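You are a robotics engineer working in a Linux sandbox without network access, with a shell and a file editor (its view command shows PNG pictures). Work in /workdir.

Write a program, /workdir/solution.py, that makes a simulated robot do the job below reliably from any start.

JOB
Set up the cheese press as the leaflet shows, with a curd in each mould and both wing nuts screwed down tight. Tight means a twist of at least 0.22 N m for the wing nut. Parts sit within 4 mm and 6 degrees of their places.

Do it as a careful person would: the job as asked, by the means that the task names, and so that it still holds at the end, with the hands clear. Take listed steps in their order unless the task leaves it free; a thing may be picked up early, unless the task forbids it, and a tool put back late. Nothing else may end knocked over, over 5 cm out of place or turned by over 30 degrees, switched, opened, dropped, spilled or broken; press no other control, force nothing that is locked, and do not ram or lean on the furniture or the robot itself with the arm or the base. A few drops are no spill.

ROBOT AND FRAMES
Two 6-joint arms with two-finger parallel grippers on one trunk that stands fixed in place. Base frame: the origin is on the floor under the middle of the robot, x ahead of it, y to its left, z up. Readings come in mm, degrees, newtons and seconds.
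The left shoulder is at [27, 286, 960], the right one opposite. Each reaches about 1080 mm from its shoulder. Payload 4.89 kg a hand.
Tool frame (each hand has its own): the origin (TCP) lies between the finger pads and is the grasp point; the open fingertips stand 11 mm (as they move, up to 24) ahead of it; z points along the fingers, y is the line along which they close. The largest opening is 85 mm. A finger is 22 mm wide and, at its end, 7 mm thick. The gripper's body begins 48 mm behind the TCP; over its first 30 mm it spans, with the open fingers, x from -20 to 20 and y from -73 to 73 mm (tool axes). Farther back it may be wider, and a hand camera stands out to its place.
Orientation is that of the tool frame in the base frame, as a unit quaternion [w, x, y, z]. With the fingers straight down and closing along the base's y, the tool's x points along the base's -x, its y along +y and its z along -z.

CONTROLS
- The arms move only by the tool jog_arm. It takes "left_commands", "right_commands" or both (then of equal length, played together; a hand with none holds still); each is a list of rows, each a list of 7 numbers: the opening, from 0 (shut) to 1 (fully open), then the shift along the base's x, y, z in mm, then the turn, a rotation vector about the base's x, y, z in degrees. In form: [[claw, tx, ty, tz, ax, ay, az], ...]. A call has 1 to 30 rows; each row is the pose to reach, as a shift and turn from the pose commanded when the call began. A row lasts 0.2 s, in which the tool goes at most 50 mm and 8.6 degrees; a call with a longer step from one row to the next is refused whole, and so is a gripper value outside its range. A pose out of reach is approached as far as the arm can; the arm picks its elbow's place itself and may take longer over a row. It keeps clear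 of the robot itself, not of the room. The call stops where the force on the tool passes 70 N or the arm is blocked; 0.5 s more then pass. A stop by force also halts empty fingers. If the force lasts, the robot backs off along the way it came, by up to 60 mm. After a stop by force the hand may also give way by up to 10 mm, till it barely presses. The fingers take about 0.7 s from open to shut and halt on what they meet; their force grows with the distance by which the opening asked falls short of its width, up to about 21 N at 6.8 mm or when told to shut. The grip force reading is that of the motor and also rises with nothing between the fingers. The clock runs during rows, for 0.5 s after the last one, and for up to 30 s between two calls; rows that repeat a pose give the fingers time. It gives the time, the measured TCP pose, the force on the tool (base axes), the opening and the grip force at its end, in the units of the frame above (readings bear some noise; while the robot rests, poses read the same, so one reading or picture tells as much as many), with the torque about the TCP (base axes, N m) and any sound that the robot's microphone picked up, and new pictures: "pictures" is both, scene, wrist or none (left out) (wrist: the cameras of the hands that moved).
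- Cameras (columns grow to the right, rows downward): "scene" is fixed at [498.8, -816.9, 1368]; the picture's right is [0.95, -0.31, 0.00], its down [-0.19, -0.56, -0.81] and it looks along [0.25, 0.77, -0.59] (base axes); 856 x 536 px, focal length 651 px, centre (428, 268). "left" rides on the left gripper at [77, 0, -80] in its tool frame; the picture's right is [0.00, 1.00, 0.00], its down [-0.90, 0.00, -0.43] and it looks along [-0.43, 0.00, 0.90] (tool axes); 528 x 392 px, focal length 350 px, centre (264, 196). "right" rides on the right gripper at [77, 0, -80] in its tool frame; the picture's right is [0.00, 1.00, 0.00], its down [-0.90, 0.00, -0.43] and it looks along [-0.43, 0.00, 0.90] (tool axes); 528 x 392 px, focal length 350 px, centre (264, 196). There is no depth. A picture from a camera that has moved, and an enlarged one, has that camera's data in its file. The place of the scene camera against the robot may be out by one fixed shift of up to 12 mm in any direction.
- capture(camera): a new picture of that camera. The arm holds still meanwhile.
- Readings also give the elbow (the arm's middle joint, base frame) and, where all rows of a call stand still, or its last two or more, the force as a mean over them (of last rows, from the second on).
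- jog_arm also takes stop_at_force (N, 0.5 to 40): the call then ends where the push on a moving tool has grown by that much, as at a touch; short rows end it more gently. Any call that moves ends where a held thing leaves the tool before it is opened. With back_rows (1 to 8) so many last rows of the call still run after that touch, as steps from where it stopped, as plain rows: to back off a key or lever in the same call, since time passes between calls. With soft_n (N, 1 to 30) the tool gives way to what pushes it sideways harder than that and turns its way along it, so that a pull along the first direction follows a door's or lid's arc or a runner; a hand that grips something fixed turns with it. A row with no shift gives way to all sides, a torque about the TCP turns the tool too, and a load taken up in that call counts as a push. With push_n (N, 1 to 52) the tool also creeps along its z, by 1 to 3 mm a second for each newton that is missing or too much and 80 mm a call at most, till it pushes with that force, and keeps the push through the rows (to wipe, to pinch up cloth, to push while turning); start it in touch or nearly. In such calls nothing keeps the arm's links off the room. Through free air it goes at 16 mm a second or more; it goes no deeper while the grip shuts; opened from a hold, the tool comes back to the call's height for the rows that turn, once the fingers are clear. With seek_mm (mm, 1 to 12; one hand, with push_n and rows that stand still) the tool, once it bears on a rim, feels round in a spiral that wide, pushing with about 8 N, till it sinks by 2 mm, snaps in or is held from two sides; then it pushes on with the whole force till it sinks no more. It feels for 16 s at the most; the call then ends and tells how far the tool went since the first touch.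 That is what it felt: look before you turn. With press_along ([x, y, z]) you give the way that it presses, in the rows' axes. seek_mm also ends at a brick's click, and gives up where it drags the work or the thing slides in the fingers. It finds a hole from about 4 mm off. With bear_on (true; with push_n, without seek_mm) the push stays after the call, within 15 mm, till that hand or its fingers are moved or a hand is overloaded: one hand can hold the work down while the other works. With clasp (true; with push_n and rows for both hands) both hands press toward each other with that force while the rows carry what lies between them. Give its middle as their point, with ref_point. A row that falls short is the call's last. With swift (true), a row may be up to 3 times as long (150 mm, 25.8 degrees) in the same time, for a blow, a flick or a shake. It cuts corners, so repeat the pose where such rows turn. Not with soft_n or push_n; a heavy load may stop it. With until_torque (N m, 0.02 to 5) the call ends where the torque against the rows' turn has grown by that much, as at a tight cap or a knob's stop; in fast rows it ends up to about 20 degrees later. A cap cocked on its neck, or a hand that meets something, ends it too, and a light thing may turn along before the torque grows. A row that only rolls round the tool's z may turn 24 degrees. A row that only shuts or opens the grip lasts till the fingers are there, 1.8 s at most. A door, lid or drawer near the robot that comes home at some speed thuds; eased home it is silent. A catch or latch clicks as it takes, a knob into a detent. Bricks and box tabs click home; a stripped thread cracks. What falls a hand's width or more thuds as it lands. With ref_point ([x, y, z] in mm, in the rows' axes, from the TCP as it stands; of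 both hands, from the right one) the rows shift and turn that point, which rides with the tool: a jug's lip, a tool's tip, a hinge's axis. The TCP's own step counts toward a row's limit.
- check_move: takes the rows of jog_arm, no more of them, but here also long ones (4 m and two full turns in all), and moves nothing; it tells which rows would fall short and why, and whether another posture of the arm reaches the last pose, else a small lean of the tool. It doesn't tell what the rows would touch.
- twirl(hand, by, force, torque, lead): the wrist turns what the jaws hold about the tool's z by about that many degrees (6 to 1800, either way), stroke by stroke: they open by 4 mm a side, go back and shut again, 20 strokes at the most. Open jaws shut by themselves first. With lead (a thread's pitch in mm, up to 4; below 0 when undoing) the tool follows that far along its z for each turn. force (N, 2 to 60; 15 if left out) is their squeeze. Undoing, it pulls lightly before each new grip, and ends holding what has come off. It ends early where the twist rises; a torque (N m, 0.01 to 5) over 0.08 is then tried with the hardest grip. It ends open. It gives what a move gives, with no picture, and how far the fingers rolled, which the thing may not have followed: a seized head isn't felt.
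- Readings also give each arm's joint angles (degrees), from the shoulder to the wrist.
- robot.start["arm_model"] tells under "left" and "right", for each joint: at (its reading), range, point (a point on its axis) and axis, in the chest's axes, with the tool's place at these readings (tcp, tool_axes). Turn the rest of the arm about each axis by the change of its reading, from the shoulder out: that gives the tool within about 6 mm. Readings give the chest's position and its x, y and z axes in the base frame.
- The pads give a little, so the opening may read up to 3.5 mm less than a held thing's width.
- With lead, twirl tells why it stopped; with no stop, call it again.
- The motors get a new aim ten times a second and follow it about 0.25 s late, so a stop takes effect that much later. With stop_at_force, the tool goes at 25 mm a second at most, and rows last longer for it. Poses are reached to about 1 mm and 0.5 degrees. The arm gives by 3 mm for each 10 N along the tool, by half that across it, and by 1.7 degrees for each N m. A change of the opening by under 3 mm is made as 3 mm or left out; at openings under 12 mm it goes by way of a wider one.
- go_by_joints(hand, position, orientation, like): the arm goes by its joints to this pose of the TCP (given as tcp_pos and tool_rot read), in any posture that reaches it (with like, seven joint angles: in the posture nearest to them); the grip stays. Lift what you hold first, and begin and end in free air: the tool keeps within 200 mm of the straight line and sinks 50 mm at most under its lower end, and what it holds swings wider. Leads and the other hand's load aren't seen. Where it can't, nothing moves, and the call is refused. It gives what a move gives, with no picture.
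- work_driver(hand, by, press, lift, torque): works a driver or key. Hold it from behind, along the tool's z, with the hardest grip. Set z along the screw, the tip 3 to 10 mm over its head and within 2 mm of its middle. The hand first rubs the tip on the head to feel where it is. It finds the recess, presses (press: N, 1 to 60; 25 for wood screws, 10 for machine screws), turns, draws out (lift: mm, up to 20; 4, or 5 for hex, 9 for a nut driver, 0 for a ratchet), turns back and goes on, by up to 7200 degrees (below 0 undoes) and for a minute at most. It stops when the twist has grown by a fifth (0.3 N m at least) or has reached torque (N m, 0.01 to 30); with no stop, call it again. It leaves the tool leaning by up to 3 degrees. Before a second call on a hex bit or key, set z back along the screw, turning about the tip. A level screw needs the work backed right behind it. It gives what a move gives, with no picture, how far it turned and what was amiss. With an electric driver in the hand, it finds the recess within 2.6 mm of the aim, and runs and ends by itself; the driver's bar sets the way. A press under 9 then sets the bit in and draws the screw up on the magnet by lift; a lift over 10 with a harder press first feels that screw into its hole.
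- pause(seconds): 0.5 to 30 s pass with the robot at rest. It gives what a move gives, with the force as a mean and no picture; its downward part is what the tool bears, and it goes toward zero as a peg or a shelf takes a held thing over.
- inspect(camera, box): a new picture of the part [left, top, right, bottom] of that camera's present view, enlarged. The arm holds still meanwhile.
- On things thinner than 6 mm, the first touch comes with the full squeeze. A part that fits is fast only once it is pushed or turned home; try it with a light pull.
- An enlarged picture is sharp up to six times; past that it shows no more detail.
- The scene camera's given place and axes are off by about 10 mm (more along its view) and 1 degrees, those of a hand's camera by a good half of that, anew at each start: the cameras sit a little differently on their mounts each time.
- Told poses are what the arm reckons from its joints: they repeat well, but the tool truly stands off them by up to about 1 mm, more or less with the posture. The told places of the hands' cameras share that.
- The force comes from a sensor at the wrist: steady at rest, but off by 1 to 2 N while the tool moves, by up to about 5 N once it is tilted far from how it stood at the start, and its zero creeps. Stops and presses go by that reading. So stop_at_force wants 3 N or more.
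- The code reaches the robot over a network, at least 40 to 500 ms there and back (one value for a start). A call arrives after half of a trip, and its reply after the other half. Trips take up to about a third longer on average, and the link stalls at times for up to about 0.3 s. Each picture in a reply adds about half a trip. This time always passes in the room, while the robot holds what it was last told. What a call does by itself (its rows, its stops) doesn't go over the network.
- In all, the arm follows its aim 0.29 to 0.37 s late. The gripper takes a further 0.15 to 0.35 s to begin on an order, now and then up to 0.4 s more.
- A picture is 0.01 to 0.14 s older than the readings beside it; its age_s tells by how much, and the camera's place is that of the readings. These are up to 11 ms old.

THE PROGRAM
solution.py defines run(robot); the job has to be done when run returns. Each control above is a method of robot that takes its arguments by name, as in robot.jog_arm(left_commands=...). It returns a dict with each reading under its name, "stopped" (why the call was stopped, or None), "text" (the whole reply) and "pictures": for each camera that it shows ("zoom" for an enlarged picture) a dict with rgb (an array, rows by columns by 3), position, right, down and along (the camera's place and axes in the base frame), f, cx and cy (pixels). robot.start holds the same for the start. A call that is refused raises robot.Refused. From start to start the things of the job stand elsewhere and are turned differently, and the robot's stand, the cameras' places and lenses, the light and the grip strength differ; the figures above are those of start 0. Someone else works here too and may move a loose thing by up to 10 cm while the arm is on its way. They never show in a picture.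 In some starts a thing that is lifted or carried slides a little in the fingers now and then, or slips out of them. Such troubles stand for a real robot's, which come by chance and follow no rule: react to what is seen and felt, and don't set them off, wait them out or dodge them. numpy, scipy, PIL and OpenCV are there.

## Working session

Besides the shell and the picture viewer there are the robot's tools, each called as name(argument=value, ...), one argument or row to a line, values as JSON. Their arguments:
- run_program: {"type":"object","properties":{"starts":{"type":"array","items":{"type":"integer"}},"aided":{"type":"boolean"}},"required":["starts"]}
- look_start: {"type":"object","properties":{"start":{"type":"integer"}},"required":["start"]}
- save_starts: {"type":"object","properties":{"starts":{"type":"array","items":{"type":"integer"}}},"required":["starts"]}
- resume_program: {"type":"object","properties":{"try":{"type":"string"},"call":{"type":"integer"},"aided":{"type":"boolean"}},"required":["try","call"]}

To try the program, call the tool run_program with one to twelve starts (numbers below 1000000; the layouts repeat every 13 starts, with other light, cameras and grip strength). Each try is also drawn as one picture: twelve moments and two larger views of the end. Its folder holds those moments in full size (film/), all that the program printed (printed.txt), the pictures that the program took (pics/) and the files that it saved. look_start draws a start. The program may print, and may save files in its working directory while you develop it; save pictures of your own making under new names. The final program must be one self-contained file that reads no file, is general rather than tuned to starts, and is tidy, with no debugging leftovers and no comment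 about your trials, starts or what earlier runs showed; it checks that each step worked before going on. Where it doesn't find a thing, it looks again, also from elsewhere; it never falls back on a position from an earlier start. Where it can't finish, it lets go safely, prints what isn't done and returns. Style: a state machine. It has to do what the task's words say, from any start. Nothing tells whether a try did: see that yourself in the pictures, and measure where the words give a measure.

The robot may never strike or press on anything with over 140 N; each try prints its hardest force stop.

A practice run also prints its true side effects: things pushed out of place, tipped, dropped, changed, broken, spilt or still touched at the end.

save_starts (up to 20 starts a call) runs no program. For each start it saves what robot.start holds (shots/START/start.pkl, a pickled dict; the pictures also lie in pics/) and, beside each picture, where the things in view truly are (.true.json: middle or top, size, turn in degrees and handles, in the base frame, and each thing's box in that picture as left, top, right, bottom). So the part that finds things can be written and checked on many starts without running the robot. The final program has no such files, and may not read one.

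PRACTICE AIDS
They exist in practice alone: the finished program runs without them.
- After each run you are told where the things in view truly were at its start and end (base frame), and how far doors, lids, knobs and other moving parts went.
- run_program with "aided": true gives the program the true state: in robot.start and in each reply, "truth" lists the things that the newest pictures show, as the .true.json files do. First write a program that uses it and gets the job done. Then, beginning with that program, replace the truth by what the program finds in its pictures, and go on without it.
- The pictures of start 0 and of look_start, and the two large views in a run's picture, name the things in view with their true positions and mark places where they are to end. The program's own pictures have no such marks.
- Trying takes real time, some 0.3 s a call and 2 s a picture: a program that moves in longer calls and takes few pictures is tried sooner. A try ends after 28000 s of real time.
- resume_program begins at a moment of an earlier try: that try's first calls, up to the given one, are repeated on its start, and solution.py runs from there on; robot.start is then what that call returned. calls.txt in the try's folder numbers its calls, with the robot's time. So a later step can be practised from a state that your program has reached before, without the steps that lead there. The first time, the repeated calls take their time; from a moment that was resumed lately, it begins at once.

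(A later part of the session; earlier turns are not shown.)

```bash
cd /workdir; cat dev/e_scene.py; cat dev/x_dbg.py
```

```text
# ---------------------------------------------------------------- finding things

LEAST_SCORE = 0.42
NO_SHIFT = np.zeros((1, 3))
CLOSE_REACHES = (3.0, 2.0, 1.3, 0.8, 0.6)
JOGS = np.vstack([size * np.eye(6) for size in (2, -2, 1, -1)] + [np.random.default_rng(0).normal(size=(36, 6))])


def colour_vote(views, colour, points):
    """The share of the pictures that show the colour at each point, and how many show the point at all."""
    votes, seen = np.zeros((2, len(points)))
    for view in views:
        pixels = np.resize(view.project(points)[0], (len(points) // 500 + 1, 500, 2))
        free = sample(view.free(), pixels).ravel()[:len(points)]
        votes += free * sample(view.tint(colour), pixels).ravel()[:len(points)]
        seen += free
    return votes / np.maximum(seen, 1), seen


def rough_board(views, height):
    """The pose of the largest blue patch on a level at that height, its x along its length, or None."""
    xs, ys = np.arange(350.0, 1300, 4), np.arange(-750.0, 750, 4)
    blue = colour_vote(views, "blue", grid(xs, ys, [height]))[0].reshape(len(xs), len(ys)) > 0.5
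    labels, count = ndimage.label(ndimage.binary_closing(ndimage.binary_opening(blue), iterations=12))
    if not count:
        return None
    rows, columns = np.nonzero(labels == 1 + np.argmax(np.bincount(labels.ravel())[1:]))
    middle, size, angle = cv2.minAreaRect(np.float32(np.c_[xs[rows], ys[columns]]))
    if max(size) < BOARD_HALF[0]:
        return None
    return flat_pose(*middle, height - BOARD_THICKNESS, wrap(angle + 90 * (size[1] > size[0]) + 90, 180) - 90)


def best_match(shape, places, shifts, views, blur):
    """Of all shifts of all places, the pose at which the shape's edges match the pictures best."""
    scores = []
    for place in places:
        edges, seen = sum(view.edge_match(shape, place, shifts, blur) for view in views)
        scores.append(edges / (seen + 0.1))
    row, column = np.unravel_index(np.argmax(scores), np.shape(scores))
    return shifted(places[row], shifts[column])


def fit_in_hand(kind, view, held, width):
    """The fit of a thing between the fingers, and whether it has slid. The farther, the clearer that has to show,
    above all in a spring, whose coils look alike."""
    tool = view.tool
    forward = unit(np.cross(tool[:3, 1], -Z))
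    axes = np.array([forward, tool[:3, 1], np.cross(forward, tool[:3, 1])]).T
    expected, pinch = tool @ held, apply(tool, (0, 0, pad_tip(width) - 7))
    shifts, loose, fits = grid(np.arange(-9, 10, 1.5), [0], np.arange(-6, 19, 1.5)) @ axes.T, 5 if kind is NUT else 1.2, []
    for roll in (0, -3, 3, -6, 6) if kind is PAN else (0,):
        places = [turned_about(expected, axes @ (roll, pitch, 0), pinch) for pitch in np.arange(-24, 25, 8)]
        guess = best_match(kind.shape, places, shifts, [view], 1.2)
        fits.append(fit(kind.shape, guess, [view], (2, 0.7, 4, loose, 6, loose), CLOSE_REACHES[1:], (), axes))
    slid = max(fits, key=lambda result: result.support)
    still = fit(kind.shape, expected, [view], (0.4, 0.7, 1.5, loose, 2 * loose, loose), CLOSE_REACHES[1:], (), axes)
    way = np.linalg.norm(apply(slid.place, kind.middle) - apply(expected, kind.middle)) + kind.turned(expected, slid.place) / 2
    has_slid = slid.support > still.support + 0.07 + way * (0.02 if kind is SPRING else 0.002)
    return slid if has_slid else still, has_slid


def within(place, half, points):
    """Whether points lie over the rectangle of these half sizes round a level pose."""
    x, y = points[..., 0] - place[0, 3], points[..., 1] - place[1, 3]
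    return (np.abs(x * place[0, 0] + y * place[1, 0]) < half[0]) & (np.abs(x * place[0, 1] + y * place[1, 1]) < half[1])


class Scene:
    """The board, the leaflet and the loose things, as far as they are known. The board's y points away."""

    def __init__(self, board):
        self.board, self.things, self.front = Thing(BOARD, board), [], -np.inf

    @property
    def table(self):
        return self.board.place[2, 3]

    def all(self, kind):
        return [thing for thing in self.things if thing.kind is kind]

    def solids(self, leave_out=()):
        return [solid for thing in self.things if thing not in leave_out for solid in thing.solids()]

    def obstacles(self, leave_out=()):
        """All that a hand has to keep clear of."""
        table = block((-2000, 2000), (-2000, 2000), (-500, 0))
        slab = block(BOARD_HALF[0] * np.array([-1, 1]), BOARD_HALF[1] * np.array([-1, 1]), (0, BOARD_THICKNESS))
        return [table.moved(self.board.place), slab.moved(self.board.place)] + self.board.solids() + self.solids(leave_out)

    def ground(self, points, leave_out=None):
        """The height of the table, the board or the base under each point."""
        heights = self.table + BOARD_THICKNESS * within(self.board.place, BOARD_HALF - 1, points)
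        for base in self.all(BASE):
            if base is not leave_out:
                heights = np.where(within(base.place, BASE_HALF, points), base.place[2, 3] + BASE_TOP, heights)
        return heights

    def off_table(self, points):
        return apply(inverse(self.board.place), points)[..., 1] < self.front + 12

    def gap(self, kind, place, shifts=NO_SHIFT, leave_out=None):
        """How far a thing hovers over the ground, for each shift."""
        points = apply(place, kind.surface)
        points = points[points[:, 2] < points[:, 2].min() + BOARD_THICKNESS + 1]
        points = np.vstack([points[::1 + len(points) // 40], points[np.argmin(points[:, 2])]]) + shifts[:, None]
        return np.min(points[..., 2] - self.ground(points, leave_out), axis=1)

    def let_settle(self, thing, fall):
        """Tips a thing into the nearest of the ways in which it rests, and onto the ground if that is within fall."""
        place, outline = thing.place, apply(thing.place, thing.kind.hull)
        excess = min((tilt(place) - lean for lean, _ in [(0, 0), *thing.kind.lying]), key=abs)
        place = turned_about(place, excess * unit(np.cross(place[:3, 2], Z)), outline[np.argmin(outline[:, 2])])
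        gap = self.gap(thing.kind, place, leave_out=thing)[0]
        thing.place = shifted(place, -gap * Z) if gap < fall else place

    def set_top_outward(self, thing):
        """Of a lying thing whose ends look alike, the top is the end away from the board that it tipped off."""
        if thing.kind.reversible and tilt(thing.place) > 60:
            across, axis = (apply(inverse(self.board.place), p)[:2] for p in (thing.middle, thing.middle + thing.place[:3, 2]))
            if np.max(np.abs(axis) - BOARD_HALF) < np.max(np.abs(across) - BOARD_HALF):
                thing.place = turned_about(thing.place, 180 * thing.place[:3, 0], thing.middle)

    def tiles(self, kind, views, size, margin):
        """The middles of those squares, up to margin beyond the board, where the pictures show the thing's colour."""
        xs, ys = (np.arange(-half, half, size) for half in BOARD_HALF + margin)
        inner = (np.arange(8) + 0.5) * size / 8
        points = apply(self.board.place, (grid(xs, ys, [0])[:, None] + grid(inner, inner, [0])).reshape(-1, 3))
        points[:, 2] = self.ground(points) + min(kind.middle[2], BASE_TOP)
        votes, seen = colour_vote(views, kind.colour, points)
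        tinted = (votes > 0.45) & (seen > 1.5) & ~self.off_table(points)
        for thing in self.things:
            tinted &= ~thing.covers(points)
        return points.reshape(-1, 64, 3).mean(1)[tinted.reshape(-1, 64).any(1)]

    def guesses(self, kind, views, middle, size, thorough):
        """Scores and poses of the likeliest ways in which the thing may rest in one square."""
        pixels = [view.project(middle)[0] for view in views]
        order = np.argsort([np.linalg.norm((p - v.centre) / v.size) for p, v in zip(pixels, views)])
        views = [views[k] for k in order if sample(views[k].free(), [[pixels[k]]]) > 0.5][:4]
        inner = ((np.arange(12) + 0.5) / 12 - 0.5) * size
        level = grid(inner, inner, [0]) @ self.board.place[:3, :3].T
        on_board = apply(inverse(self.board.place), middle)[:2]
        at_edge = np.abs(np.abs(on_board) - BOARD_HALF) < kind.radius + size / 2
        outward, out = (np.sign(on_board)[:, None] * self.board.place[:3, :2].T)[at_edge], []
        for rotation in kind.rests(outward, thorough) if views else ():
            place = pose(rotation, middle - rotation @ kind.middle)
            shifts = level - np.outer(self.gap(kind, place, level) - RAIL_HEIGHT * kind.bar, Z)
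            place, shifts = shifted(place, shifts.mean(0)), shifts - shifts.mean(0)
            tint, seen = sum(view.colour_match(kind.shape, kind.colour, place, shifts) for view in views)
            tint /= seen + 2
            likely = tint > 0.4
            if likely.any():
                edges, seen = sum(view.edge_match(kind.shape, place, shifts[likely], kind.blur) for view in views)
                scores = tint[likely] * edges / np.maximum(seen + 0.3, 1.5)
                out.append((scores.max(), shifted(place, shifts[likely][np.argmax(scores)])))
        return sorted(out, key=lambda guess: -guess[0])[:4]

    def refine(self, kind, guess, views, reaches, slack, leave_out=(), axes=np.eye(3)):
        """The thing fitted from a guess, scored by how much of its outline and its colour the pictures show."""
        middle = apply(guess, kind.middle)
        views = [view for view in views if view.inside(view.project(middle)[0], -view.size[0] / 5)]
        blockers = self.solids(leave_out)
        result = fit(kind.shape, guess, views, slack, reaches, blockers, axes)
        tint, seen = sum((view.colour_match(kind.shape, kind.colour, result.place, NO_SHIFT, blockers)[:, 0]
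                          for view in views), np.zeros(2))
        sight = min(1.0, result.count / (0.3 * len(kind.shape.points)))
        support = result.support * min(1.0, result.count / 25)
        score = result.support * sight * np.sqrt(min(tint / (seen + 1) / kind.density, 1))
        return Thing(kind, result.place, score, support)

    def refit(self, thing, views, slack=None, spread=12.0):
        """A known thing fitted anew, from where it was and from the best match up to spread away."""
        kind, start, steps = thing.kind, thing.place, np.linspace(-spread, spread, 17)
        if slack is None and kind is BASE:
            start = flat_pose(*start[:2, 3], self.table + BOARD_THICKNESS, heading(start[:3, 0]))
            slack = (5, 5, 0.05, 0.02, 0.02, 4)
        elif slack is None:
            slack = (6, 6, 0.7, 0.1, 0.1, 8) if tilt(start) < 1 else (6, 6, 2, 5, 5, 8)
        turns = [0] if kind.round else np.arange(-90, 90, 9) if kind is NUT else np.arange(-4, 5) * kind.yaw_step * spread / 50
        places = [start @ pose(turn(angle * Z)) for angle in turns]
        guess = best_match(kind.shape, places, grid(steps, steps, [0]), views, min(kind.blur, spread / 4 + 0.5))
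        old, new = (self.refine(kind, place, views, CLOSE_REACHES, slack, [thing]) for place in (start, guess))
        return new if new.score > 1.04 * old.score else old

    def pin_down(self, thing, views):
        """A known thing fitted freely to pictures from several sides. Its edges may be mistaken for each other, so
        the fit is begun anew from poses all round it, but not that of a spring, which would jump from coil to coil.
        The thing is taken to stand level where that fits as well."""
        kind, slack = thing.kind, (6, 6, 3, 6, 6, 8)
        if kind is BASE:
            return self.refit(thing, views)
        best = self.refit(thing, views, slack)
        for jog in JOGS * np.repeat([2.2, np.degrees(4 / kind.radius)], 3) if kind is not SPRING else ():
            other = self.refine(kind, best.place @ nudge(np.eye(4), jog, kind.middle), views, CLOSE_REACHES, slack, [thing])
            best = other if other.score > 1.02 * best.score else best
        if tilt(best.place) < 10:
            level = self.refine(kind, levelled(best.place, best.middle), views, CLOSE_REACHES, (6, 6, 3, 0.1, 0.1, 8), [thing])
            best = level if level.score > 0.95 * best.score else best
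        return best

    def measure(self, thing, views, slack=None, spread=12.0):
        """Corrects the place of a known thing. Returns whether the pictures show it."""
        seen = self.refit(thing, views, slack, spread)
        if seen.score > LEAST_SCORE:
            thing.place = seen.place
        return seen.score > LEAST_SCORE

    def is_free(self, thing):
        """Whether the thing is clear of all others that are known."""
        inside = apply(thing.place, thing.kind.middle + 0.7 * (thing.kind.hull - thing.kind.middle))
        return all(np.mean(other.encloses(inside)) < 0.15 for other in self.things if other is not thing)

    def search(self, kind, views, wanted, margin, thorough=False):
        """Adds up to so many things of a kind that the pictures show and that are not yet known."""
        size = 20 * kind.blur
        tiles = self.tiles(kind, views, size, margin)
        guesses = sorted((guess for tile in tiles for guess in self.guesses(kind, views, tile, size, thorough)),
                         key=lambda guess: -guess[0])
        tried, fits = [], []
        for score, place in guesses:
            guess = Thing(kind, place)
            if sum(np.linalg.norm(guess.middle - other) < 15 for other in tried) < 4 and self.is_free(guess):
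                tried.append(guess.middle)
                level = tilt(place) < 1
                fits.append(self.refine(kind, place, views, kind.blur * np.array([1.6, 1.2, 0.8, 0.6, 0.4]),
                                        (10, 10, 6, 0.1, 0.1, 15) if level else (10, 10, 4, 6, 6, 15)))
                fits[-1].score *= (1.0 if level else 0.95) * (0.65 if self.off_table(fits[-1].middle) else 1.0)
                if len(fits) >= 4 + 4 * wanted:
                    break
        found = []
        for thing in sorted(fits, key=lambda t: -t.score):
            if len(found) < wanted and thing.score > LEAST_SCORE and self.is_free(thing):
                self.set_top_outward(thing)
                found.append(thing)
                self.things.append(thing)
        return found

    def settle(self, views):
        """Finds the base, and with it the cameras' mounts, the board, the table's top and edge, and the leaflet."""
        found = self.search(BASE, views, 1, 0)
        if not found:
            return False
        adjust(views, found, (5, 4, 3, 2, 1.5, 1))
        place = shifted(self.board.place, (found[0].place[2, 3] - BOARD_THICKNESS - self.table) * Z)
        self.board.place = fit(BOARD.shape, place, views, (20, 20, 0.01, 0.01, 0.01, 5), (12, 8, 5, 3, 2), self.solids()).place
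        xs, ys = np.arange(-300, 300, 10), -BOARD_HALF[1] - np.arange(10, 300, 5)
        wood = colour_vote(views, "wood", apply(self.board.place, grid(xs, ys, [0])))[0].reshape(len(xs), -1).mean(0)
        self.front = ys[np.argmax(np.cumsum(wood - 0.6))]
        behind = self.board.place @ pose(position=(0, BOARD_HALF[1] + 140, 0))
        shifts = grid(np.arange(-250, 251, 8), np.arange(-60, 150, 6), [0]) @ behind[:3, :3].T
        edges, seen = sum(view.edge_match(LEAFLET.shape, behind, shifts, LEAFLET.blur) for view in views)
        tint, skin = sum(view.colour_match(LEAFLET.shape, LEAFLET.colour, behind, shifts) for view in views)
        guess = shifted(behind, shifts[np.argmax(edges / (seen + 0.3) * tint / (skin + 2))])
        self.things.append(self.refine(LEAFLET, guess, views, (10, 8, 6, 4, 2), (20, 20, 0.01, 0.01, 0.01, 5)))
        return True


# ---- development only
import pickle, time, traceback, os
np.set_printoptions(precision=1, suppress=True, linewidth=200)
_log = open('log.txt', 'w'); _print = print; _S = dict(n=0, calls=0, t=0, truth=[], job=None)
def log(*a): _print('[%d %.0fs]' % (_S['calls'], _S['t']), *a, file=_log, flush=True)
def print(*a): log('**', *a)
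def _draw(view, shape, place, tag, blockers=()):
    im = view.rgb.copy()
    for u in view.outline(shape, place, blockers)[1]: cv2.circle(im, tuple(np.round(u * 16).astype(int)), 16, (255, 0, 255), -1, cv2.LINE_AA, 4)
    _S['n'] += 1; os.makedirs('ov', exist_ok=True); cv2.putText(im, '%d %s' % (_S['n'], tag), (4, 14), 0, .5, (0, 255, 0))
    cv2.imwrite('ov/%03d.jpg' % _S['n'], im[..., ::-1]); return _S['n']
_KN = {'base': 'press base', 'pan': 'pan', 'mould': 'mould', 'curd': 'curd', 'follower': 'follower', 'wooden bar': 'wooden', 'spring': 'spring', 'red bar': 'red', 'wing nut': 'nut', 'leaflet': 'leaflet'}
def _err(thing):
    T = [t for t in _S['truth'] if _KN.get(thing.kind.name, '?') in t['name']]
    if not T: return ''
    t = min(T, key=lambda t: np.linalg.norm(t['centre'] - thing.middle)); return 'ERR %s tilt %s' % (thing.middle - t['centre'], t['tilt'])
class _Robot:
    def __init__(s, r): s.r = r; s.start = r.start; s.Refused = r.Refused
    def __getattr__(s, k):
        def f(**kw):
            out = getattr(s.r, k)(**kw); _S['calls'] += 1; _S['t'] = out.get('t', _S['t'])
            if out.get('truth'): _S['truth'] = out['truth']
            _S['ff'] = {h: out.get(h + '_finger_force') for h in ('left', 'right')}
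            if _S['calls'] > OPT.get('stop', 1e9): raise KeyError('stop')
            if OPT.get('watch') and k == 'jog_arm':
                T = s.r.capture(camera='scene').get('truth', [])
                h = 'left' if 'left_commands' in kw else 'right'
                log('   watch', out[h + '_tcp_pos'], [(t['name'][-8:], np.array(t['centre']), t.get('turn')) for t in T if OPT['watch'] in t['name']])
                if OPT.get('rows'): log(np.array(kw[h + '_commands']))
            extra = [l[:160] for l in out['text'].split('\n') if ('sound' in l or 'heard' in l or 'microphone' in l)]
            if (out.get('stopped') and 'as much as was asked' not in out['stopped']) or extra:
                h = 'left' if 'left_commands' in kw else 'right'
                log('   stop:', str(out['stopped'])[:90], out.get(h + '_ft_force'), 'w', out.get(h + '_width'), extra or '')
            return out
        return f
_refit = Scene.refit
def refit(self, thing, views, slack=None, spread=12.0):
    out = _refit(self, thing, views, slack, spread); kind = thing.kind
    n = _draw(views[-1], kind.shape, out.place, '%s %.2f' % (kind.name, out.score), self.solids([thing]))
    log('   fit#%d' % n, kind.name, '%.2f/%.2f' % (out.score, out.support), 'moved', out.middle - thing.middle, '%.1f' % kind.turned(thing.place, out.place), 'tilt %.1f' % tilt(out.place), 'z %.1f' % (out.place[2, 3] - self.table - 12), _err(out))
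    return out
Scene.refit = refit
_pin = Scene.pin_down
def pin_down(self, thing, views):
    out = _pin(self, thing, views); kind = thing.kind
    if kind is not BASE:
        n = _draw(views[-1], kind.shape, out.place, 'pin %s %.2f' % (kind.name, out.score), self.solids([thing]))
        log('   pin#%d' % n, kind.name, '%.2f/%.2f' % (out.score, out.support), 'moved', out.middle - thing.middle, '%.1f' % kind.turned(thing.place, out.place), 'tilt %.1f' % tilt(out.place), 'z %.1f' % (out.place[2, 3] - self.table - 12), _err(out))
    return out
Scene.pin_down = pin_down
_fih = fit_in_hand
def fit_in_hand(kind, view, held, width):
    best, slid = _fih(kind, view, held, width); a = _S['fits'][-1]; b = max(_S['fits'][-6 if kind is PAN else -2:-1], key=lambda f: f.support)
    n = _draw(view, kind.shape, best.place, 'held %.2f' % best.support)
    d = lambda f: '%.2f %s %s' % (f.support, apply(inverse(view.tool) @ f.place, kind.middle) - apply(held, kind.middle), turn_vector((inverse(view.tool) @ f.place)[:3, :3] @ held[:3, :3].T))
    log('   held#%d' % n, kind.name, d(a), 'SLID' if best is b else '|', d(b), _err(Thing(kind, best.place)))
    return best, slid
_fit = fit
def fit(shape, guess, views, slack=FREE, reaches=(3.0, 2.0, 1.2, 0.8), blockers=(), axes=np.eye(3)):
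    out = _fit(shape, guess, views, slack, reaches, blockers, axes); _S['fits'] = _S.get('fits', [])[-5:] + [out]
    if shape is POST.shape: log('   post#%d' % _draw(views[0], shape, out.place, 'post', blockers), '%.2f' % out.support, out.count, out.place[:3, 3] - guess[:3, 3], out.spread[:2])
    return out
_search = Scene.search
def search(self, kind, views, wanted, margin, thorough=False):
    t0 = time.process_time(); out = _search(self, kind, views, wanted, margin, thorough)
    log('   search', kind.name, wanted, 'T' * thorough, '%.0fs' % (time.process_time() - t0), [('%.2f' % t.score, t.middle.round().tolist(), round(float(tilt(t.place)))) for t in out])
    return out
Scene.search = search
_roll = Arm.roll
def roll(self, angle, rate, sink=0.0, **o):
    b = self.tool; out = _roll(self, angle, rate, sink, **o)
    if self.asked < 30: log('   roll %.0f did %.1f' % (angle, wrap(heading(b[:3, 0]) - heading(self.tool[:3, 0]) - angle) + angle), 'z %.1f' % self.tool[2, 3], 'T %.2f %.2f %.2f' % tuple(self.torque), self.force, 'w', self.width)
    return out
Arm.roll = roll
_sf = Arm.set_fingers
def set_fingers(self, o):
    _sf(self, o)
    if not (_S['job'] and _S['job'].strokes): log('   fingers %.0f' % o, self.width, 'N', _S['ff'][self.side], 'Tz %.2f' % self.torque[2], self.force)
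Arm.set_fingers = set_fingers
_feel = Arm.feel
def feel(self, goal, force, slow=5.0):
    out = _feel(self, goal, force, slow); log('   feel left', None if out is None else round(out, 1), self.force); return out
Arm.feel = feel
def _state(name):
    f = getattr(Job, name)
    def g(self, *a):
        if self.troubles + self.losses + self.reviews + self.drags > OPT.get('bad', 5) and name != 'finish': log('GIVE UP'); return self.finish
        if name == 'hold_base' and OPT.get('noscrew'): return self.finish
        if name == 'choose':
            r, S = self.robot, [x.robot for x in self.arms]
            self.robot = None
            for x in self.arms: x.robot = None
            self.views = []
            class P(pickle.Pickler):
                def persistent_id(s, o):
                    if isinstance(o, Kind): return [k for k, v in globals().items() if v is o][0]
                def reducer_override(s, o):
                    if type(o).__name__ in ('Job', 'Arm', 'Scene', 'Thing', 'Seat', 'Camera', 'Kinematics', 'Grasp'): return (dict, ({'__cls': type(o).__name__},), None, None, iter(o.__dict__.items()))
                    return NotImplemented
            os.makedirs('st', exist_ok=True); P(open('st/%d.pkl' % (_S['calls']), 'wb')).dump(self)
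            self.robot = r
            for x in self.arms: x.robot = r
        else: log(name.upper(), self.thing.kind.name if self.thing else '', self.thing.middle if self.thing else '')
        return f(self, *a)
    setattr(Job, name, g)
for _n in ('survey', 'review', 'look_nearby', 'drag', 'tip_over', 'choose', 'locate', 'take', 'carry', 'stand_up', 'set_aside', 'check_set_down', 'fit_in', 'check_fitted', 'check_again', 'doubt_nut', 'hold_base', 'choose_nut', 'reach_nut', 'recover', 'finish'): _state(_n)
_pp = pressing_pose
def pressing_pose(*a):
    t0 = time.time(); t = _pp(*a); log('   pressing', None if t is None else (t[:3, 3], t[:3, 2], t[:3, 0]), '%.1f s' % (time.time() - t0)); return t
_pg = Job.plan_grasp
def plan_grasp(self):
    g = _pg(self); g and log('   grasp', g.arm.side, 'lean %.0f cost %.1f' % (lean_of(g.tool), g.cost), g.tool[:3, 3], '%.1f %.1f' % (g.width, g.opening), g.family[0], 'release lean %.0f' % lean_of(g.release), g.release[:3, 3]); return g
Job.plan_grasp = plan_grasp
_carry = Job.carry
def carry(self):
    if OPT.get('hold'):
        for k in range(OPT['hold']):
            self.arm.note(self.robot.pause(seconds=10)); log('   hold', self.arm.width, _S['ff']); self.look_at_held()
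    return _carry(self)
Job.carry = carry
def run(robot):
    t0 = time.time(); r = _Robot(robot)
    try:
        if RESUME:
            class U(pickle.Unpickler):
                def persistent_load(s, k): return globals()[k]
                def find_class(s, m, n): return (lambda *a: None) if n == 'getattr' else super().find_class(m, n)
            done = {}
            def back(o):
                if isinstance(o, (list, tuple)): return type(o)(back(x) for x in o)
                if isinstance(o, dict) and '__cls' in o:
                    if id(o) not in done:
                        done[id(o)] = x = object.__new__(globals()[o['__cls']]); x.__dict__.update({k: back(v) for k, v in o.items() if k != '__cls'})
                    return done[id(o)]
                return o
            job = back(U(open('/workdir/runs/%s/st/%d.pkl' % RESUME, 'rb')).load()); job.robot = r; _S['calls'] = RESUME[1]
            for a in job.arms: a.robot = r
            job.survey = job.choose; job.scene.front = getattr(job.scene, 'front', -225)
            for a in job.arms: a.squeeze = 0; a.camera.stretch = getattr(a.camera, 'stretch', 0.0)
            job.failed = getattr(job, 'failed', []); job.steps = 0; job.losses = getattr(job, 'losses', 0); job.drags = getattr(job, 'drags', 0); job.strokes = getattr(job, 'strokes', 0); job.holder = None
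            for st in job.seats: st.snug = getattr(st, 'snug', False)
            for new, old in zip(seats_in_order(), job.seats if len(job.seats) == 13 else []): old.most_lean, old.free_fall = new.most_lean, new.free_fall
            if len(job.seats) == 2:
                for old in job.seats: old.most_lean, old.free_fall = 22, 4
        else:
            job = Job(r)
            if OPT.get('only'): job.seats = job.seats[-2:]
        _S['job'] = job
        job.run()
        _print('placed', sum(bool(s.thing) for s in job.seats), 'tight', sum(s.tight for s in job.seats), 'troubles', job.troubles, 'reviews', job.reviews, 'losses', job.losses, 'drags', job.drags, 'failed', len(job.failed), 'handlings', job.handlings, 'real %.0f' % (time.time() - t0))
    except Exception:
        log(traceback.format_exc()); _print(traceback.format_exc()[-300:])
```

```bash
cd /workdir/runs/029_start48; ls; awk -F'[[ ]' '$2>=335 && $2<=400' log.txt | cut -c1-220 | head -120
```

```text
calls.txt
film
film.png
log.txt
ov
pics
printed.txt
solution.py
st
[335 752s] FIT_IN spring [ 666.7 -318.3  774.1]
[336 752s]    fit#126 base 0.62/0.67 moved [0.6 1.  0. ] 0.1 tilt 0.0 z 0.0 ERR [-0.5  0.6 -2.9] tilt 0
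[337 752s]    held#127 spring 0.57 [-0.  -0.2 -0. ] [-0.  0. -0.] | 0.72 [-3.   0.1 -3.5] [-0.1 -4.5 -0. ] ERR [ 1.9  2.9 -7.9] tilt 0
[337 752s]    post#128 0.77 67 [ 0.1 -0.1  0. ] [0.7 0.7]
[339 759s]    feel left None [0.  0.  0.3]
[340 761s]    fingers 33 33.6 N 0.0 Tz 0.01 [ 0.1 -0.1 -0.6]
[341 762s] CHECK_FITTED spring [ 712.8 -199.5  885.4]
[342 762s]    fit#129 spring 0.79/0.79 moved [ 1.   0.3 -0.1] 0.0 tilt 0.0 z 131.9 ERR [ 0.7  0.8 -3.6] tilt 0
[342 762s] LOCATE red bar [ 893.6 -315.   754.6]
[346 770s]    fit#130 red bar 0.72/0.73 moved [ 0.6  1.4 -4.4] 0.3 tilt 0.3 z 5.1 ERR [-0.8  1.4 -6.8] tilt 0
[346 770s]    pin#131 red bar 0.71/0.72 moved [ 0.6  1.4 -4.5] 0.0 tilt 0.0 z 5.1 ERR [-0.8  1.4 -6.9] tilt 0
[346 770s] TAKE red bar [ 894.2 -313.6  750.1]
[346 770s]    grasp right lean 0 cost 0.5 [ 894.2 -337.6  767.1] 26.0 40.0 0 release lean 0 [711.2 -85.4 924.1]
[348 776s]    fit#132 red bar 0.51/0.53 moved [-0.7  2.5  0.1] 0.0 tilt 0.0 z 5.2 ERR [-1.5  3.8 -6.8] tilt 0
[348 776s]    fit#133 red bar 0.67/0.68 moved [0.1 0.  0.1] 0.1 tilt 0.0 z 5.1 ERR [-0.7  1.4 -6.8] tilt 0
[349 780s]    feel left None [ 0.1 -0.1  0. ]
[350 782s]    fingers 0 26.1 N 21.7 Tz 0.02 [-0.2 -0.3  0.4]
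[351 784s] CARRY red bar [ 894.3 -313.6  750.2]
[352 784s]    held#134 red bar 0.37 [-0.  -0.5 -0.5] [-0.1  1.   0.2] SLID 0.91 [ 1.2 -0.  -6.5] [-0.  -0.1  0.1] ERR [-1.2 -3.4 -1.8] tilt 0
[354 793s] FIT_IN red bar [ 893.8 -317.4  780.2]
[355 793s]    fit#135 base 0.29/0.75 moved [-1.   0.2  0. ] 0.3 tilt 0.0 z 0.0 ERR [-1.5  0.8 -2.9] tilt 0
[356 793s]    held#136 red bar 0.90 [ 0.  -0.1  0.3] [-0.  -0.2 -0. ] | 0.90 [-0.  -0.1  0.7] [-0.   0.1 -0. ] ERR [-0.5  3.2 -2.6] tilt 1
[356 793s]    post#137 0.80 58 [-0.2  1.8 -0. ] [0.5 0.2]
[359 799s]    feel left 34.8 [-0.8 -1.4 -0.8]
[359 799s] ** The red bar stuck 31.8 mm over its seat.
[362 803s]    fit#138 base 0.31/0.76 moved [-1.1  0.4 -0. ] 0.3 tilt 0.0 z 0.0 ERR [-1.6 -0.  -2.9] tilt 0
[363 803s]    held#139 red bar 0.91 [ 0.  -0.1  0.3] [-0.  -0.4 -0. ] | 0.91 [-0.1 -0.1  0.6] [-0.  -0.2 -0.1] ERR [-0.2  3.4 -2.7] tilt 0
[363 803s]    post#140 0.44 58 [-0.  -0.4  0. ] [0.6 0.3]
[363 803s] ** Trouble: the press is not where it was
[363 803s] RECOVER red bar [ 665.8 -105.6  963.3]
[364 805s] SET_ASIDE red bar [ 665.8 -105.6  963.3]
[367 813s]    held#141 red bar 0.92 [-0. -0.  0.] [-0.  -0.2 -0.1] | 0.92 [-0.2 -0.   0.2] [-0.  -0.2 -0.1] ERR [ 1.   3.  -2.1] tilt 8
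[368 817s]    feel left None [ 0.4 -0.4  1.3]
[369 819s]    fingers 40 39.7 N 0.1 Tz 0.03 [ 0.4 -0.2 -1. ]
[370 820s] CHECK_SET_DOWN red bar [694.9 182.1 753. ]
[373 828s]    fit#142 red bar 0.79/0.81 moved [-1.   1.   0.2] 0.3 tilt 0.0 z 0.2 ERR [ 0.8  0.6 -2.7] tilt 0
[373 828s] REVIEW red bar [694.8 184.6 745.3]
[398 869s]    search base 1  6s [('0.45', [710.0, -109.0, 836.0], 0)]
[398 869s]    fit#143 base 0.58/0.59 moved [-1.1  0.2  0. ] 0.1 tilt 0.0 z 0.0 ERR [-1.7 -0.2 -2.9] tilt 0
[398 869s]    fit#144 base 0.58/0.59 moved [-0.1  0.  -0. ] 0.1 tilt 0.0 z 0.0 ERR [-1.7 -0.2 -2.9] tilt 0
[398 869s]    search red bar 1  1s [('0.70', [694.0, 185.0, 746.0], 0)]
[398 869s]    search wing nut 2  2s [('0.68', [750.0, -349.0, 748.0], 89), ('0.66', [760.0, -291.0, 747.0], 88)]
[398 869s] LOCATE red bar [694.  184.6 746.5]
```

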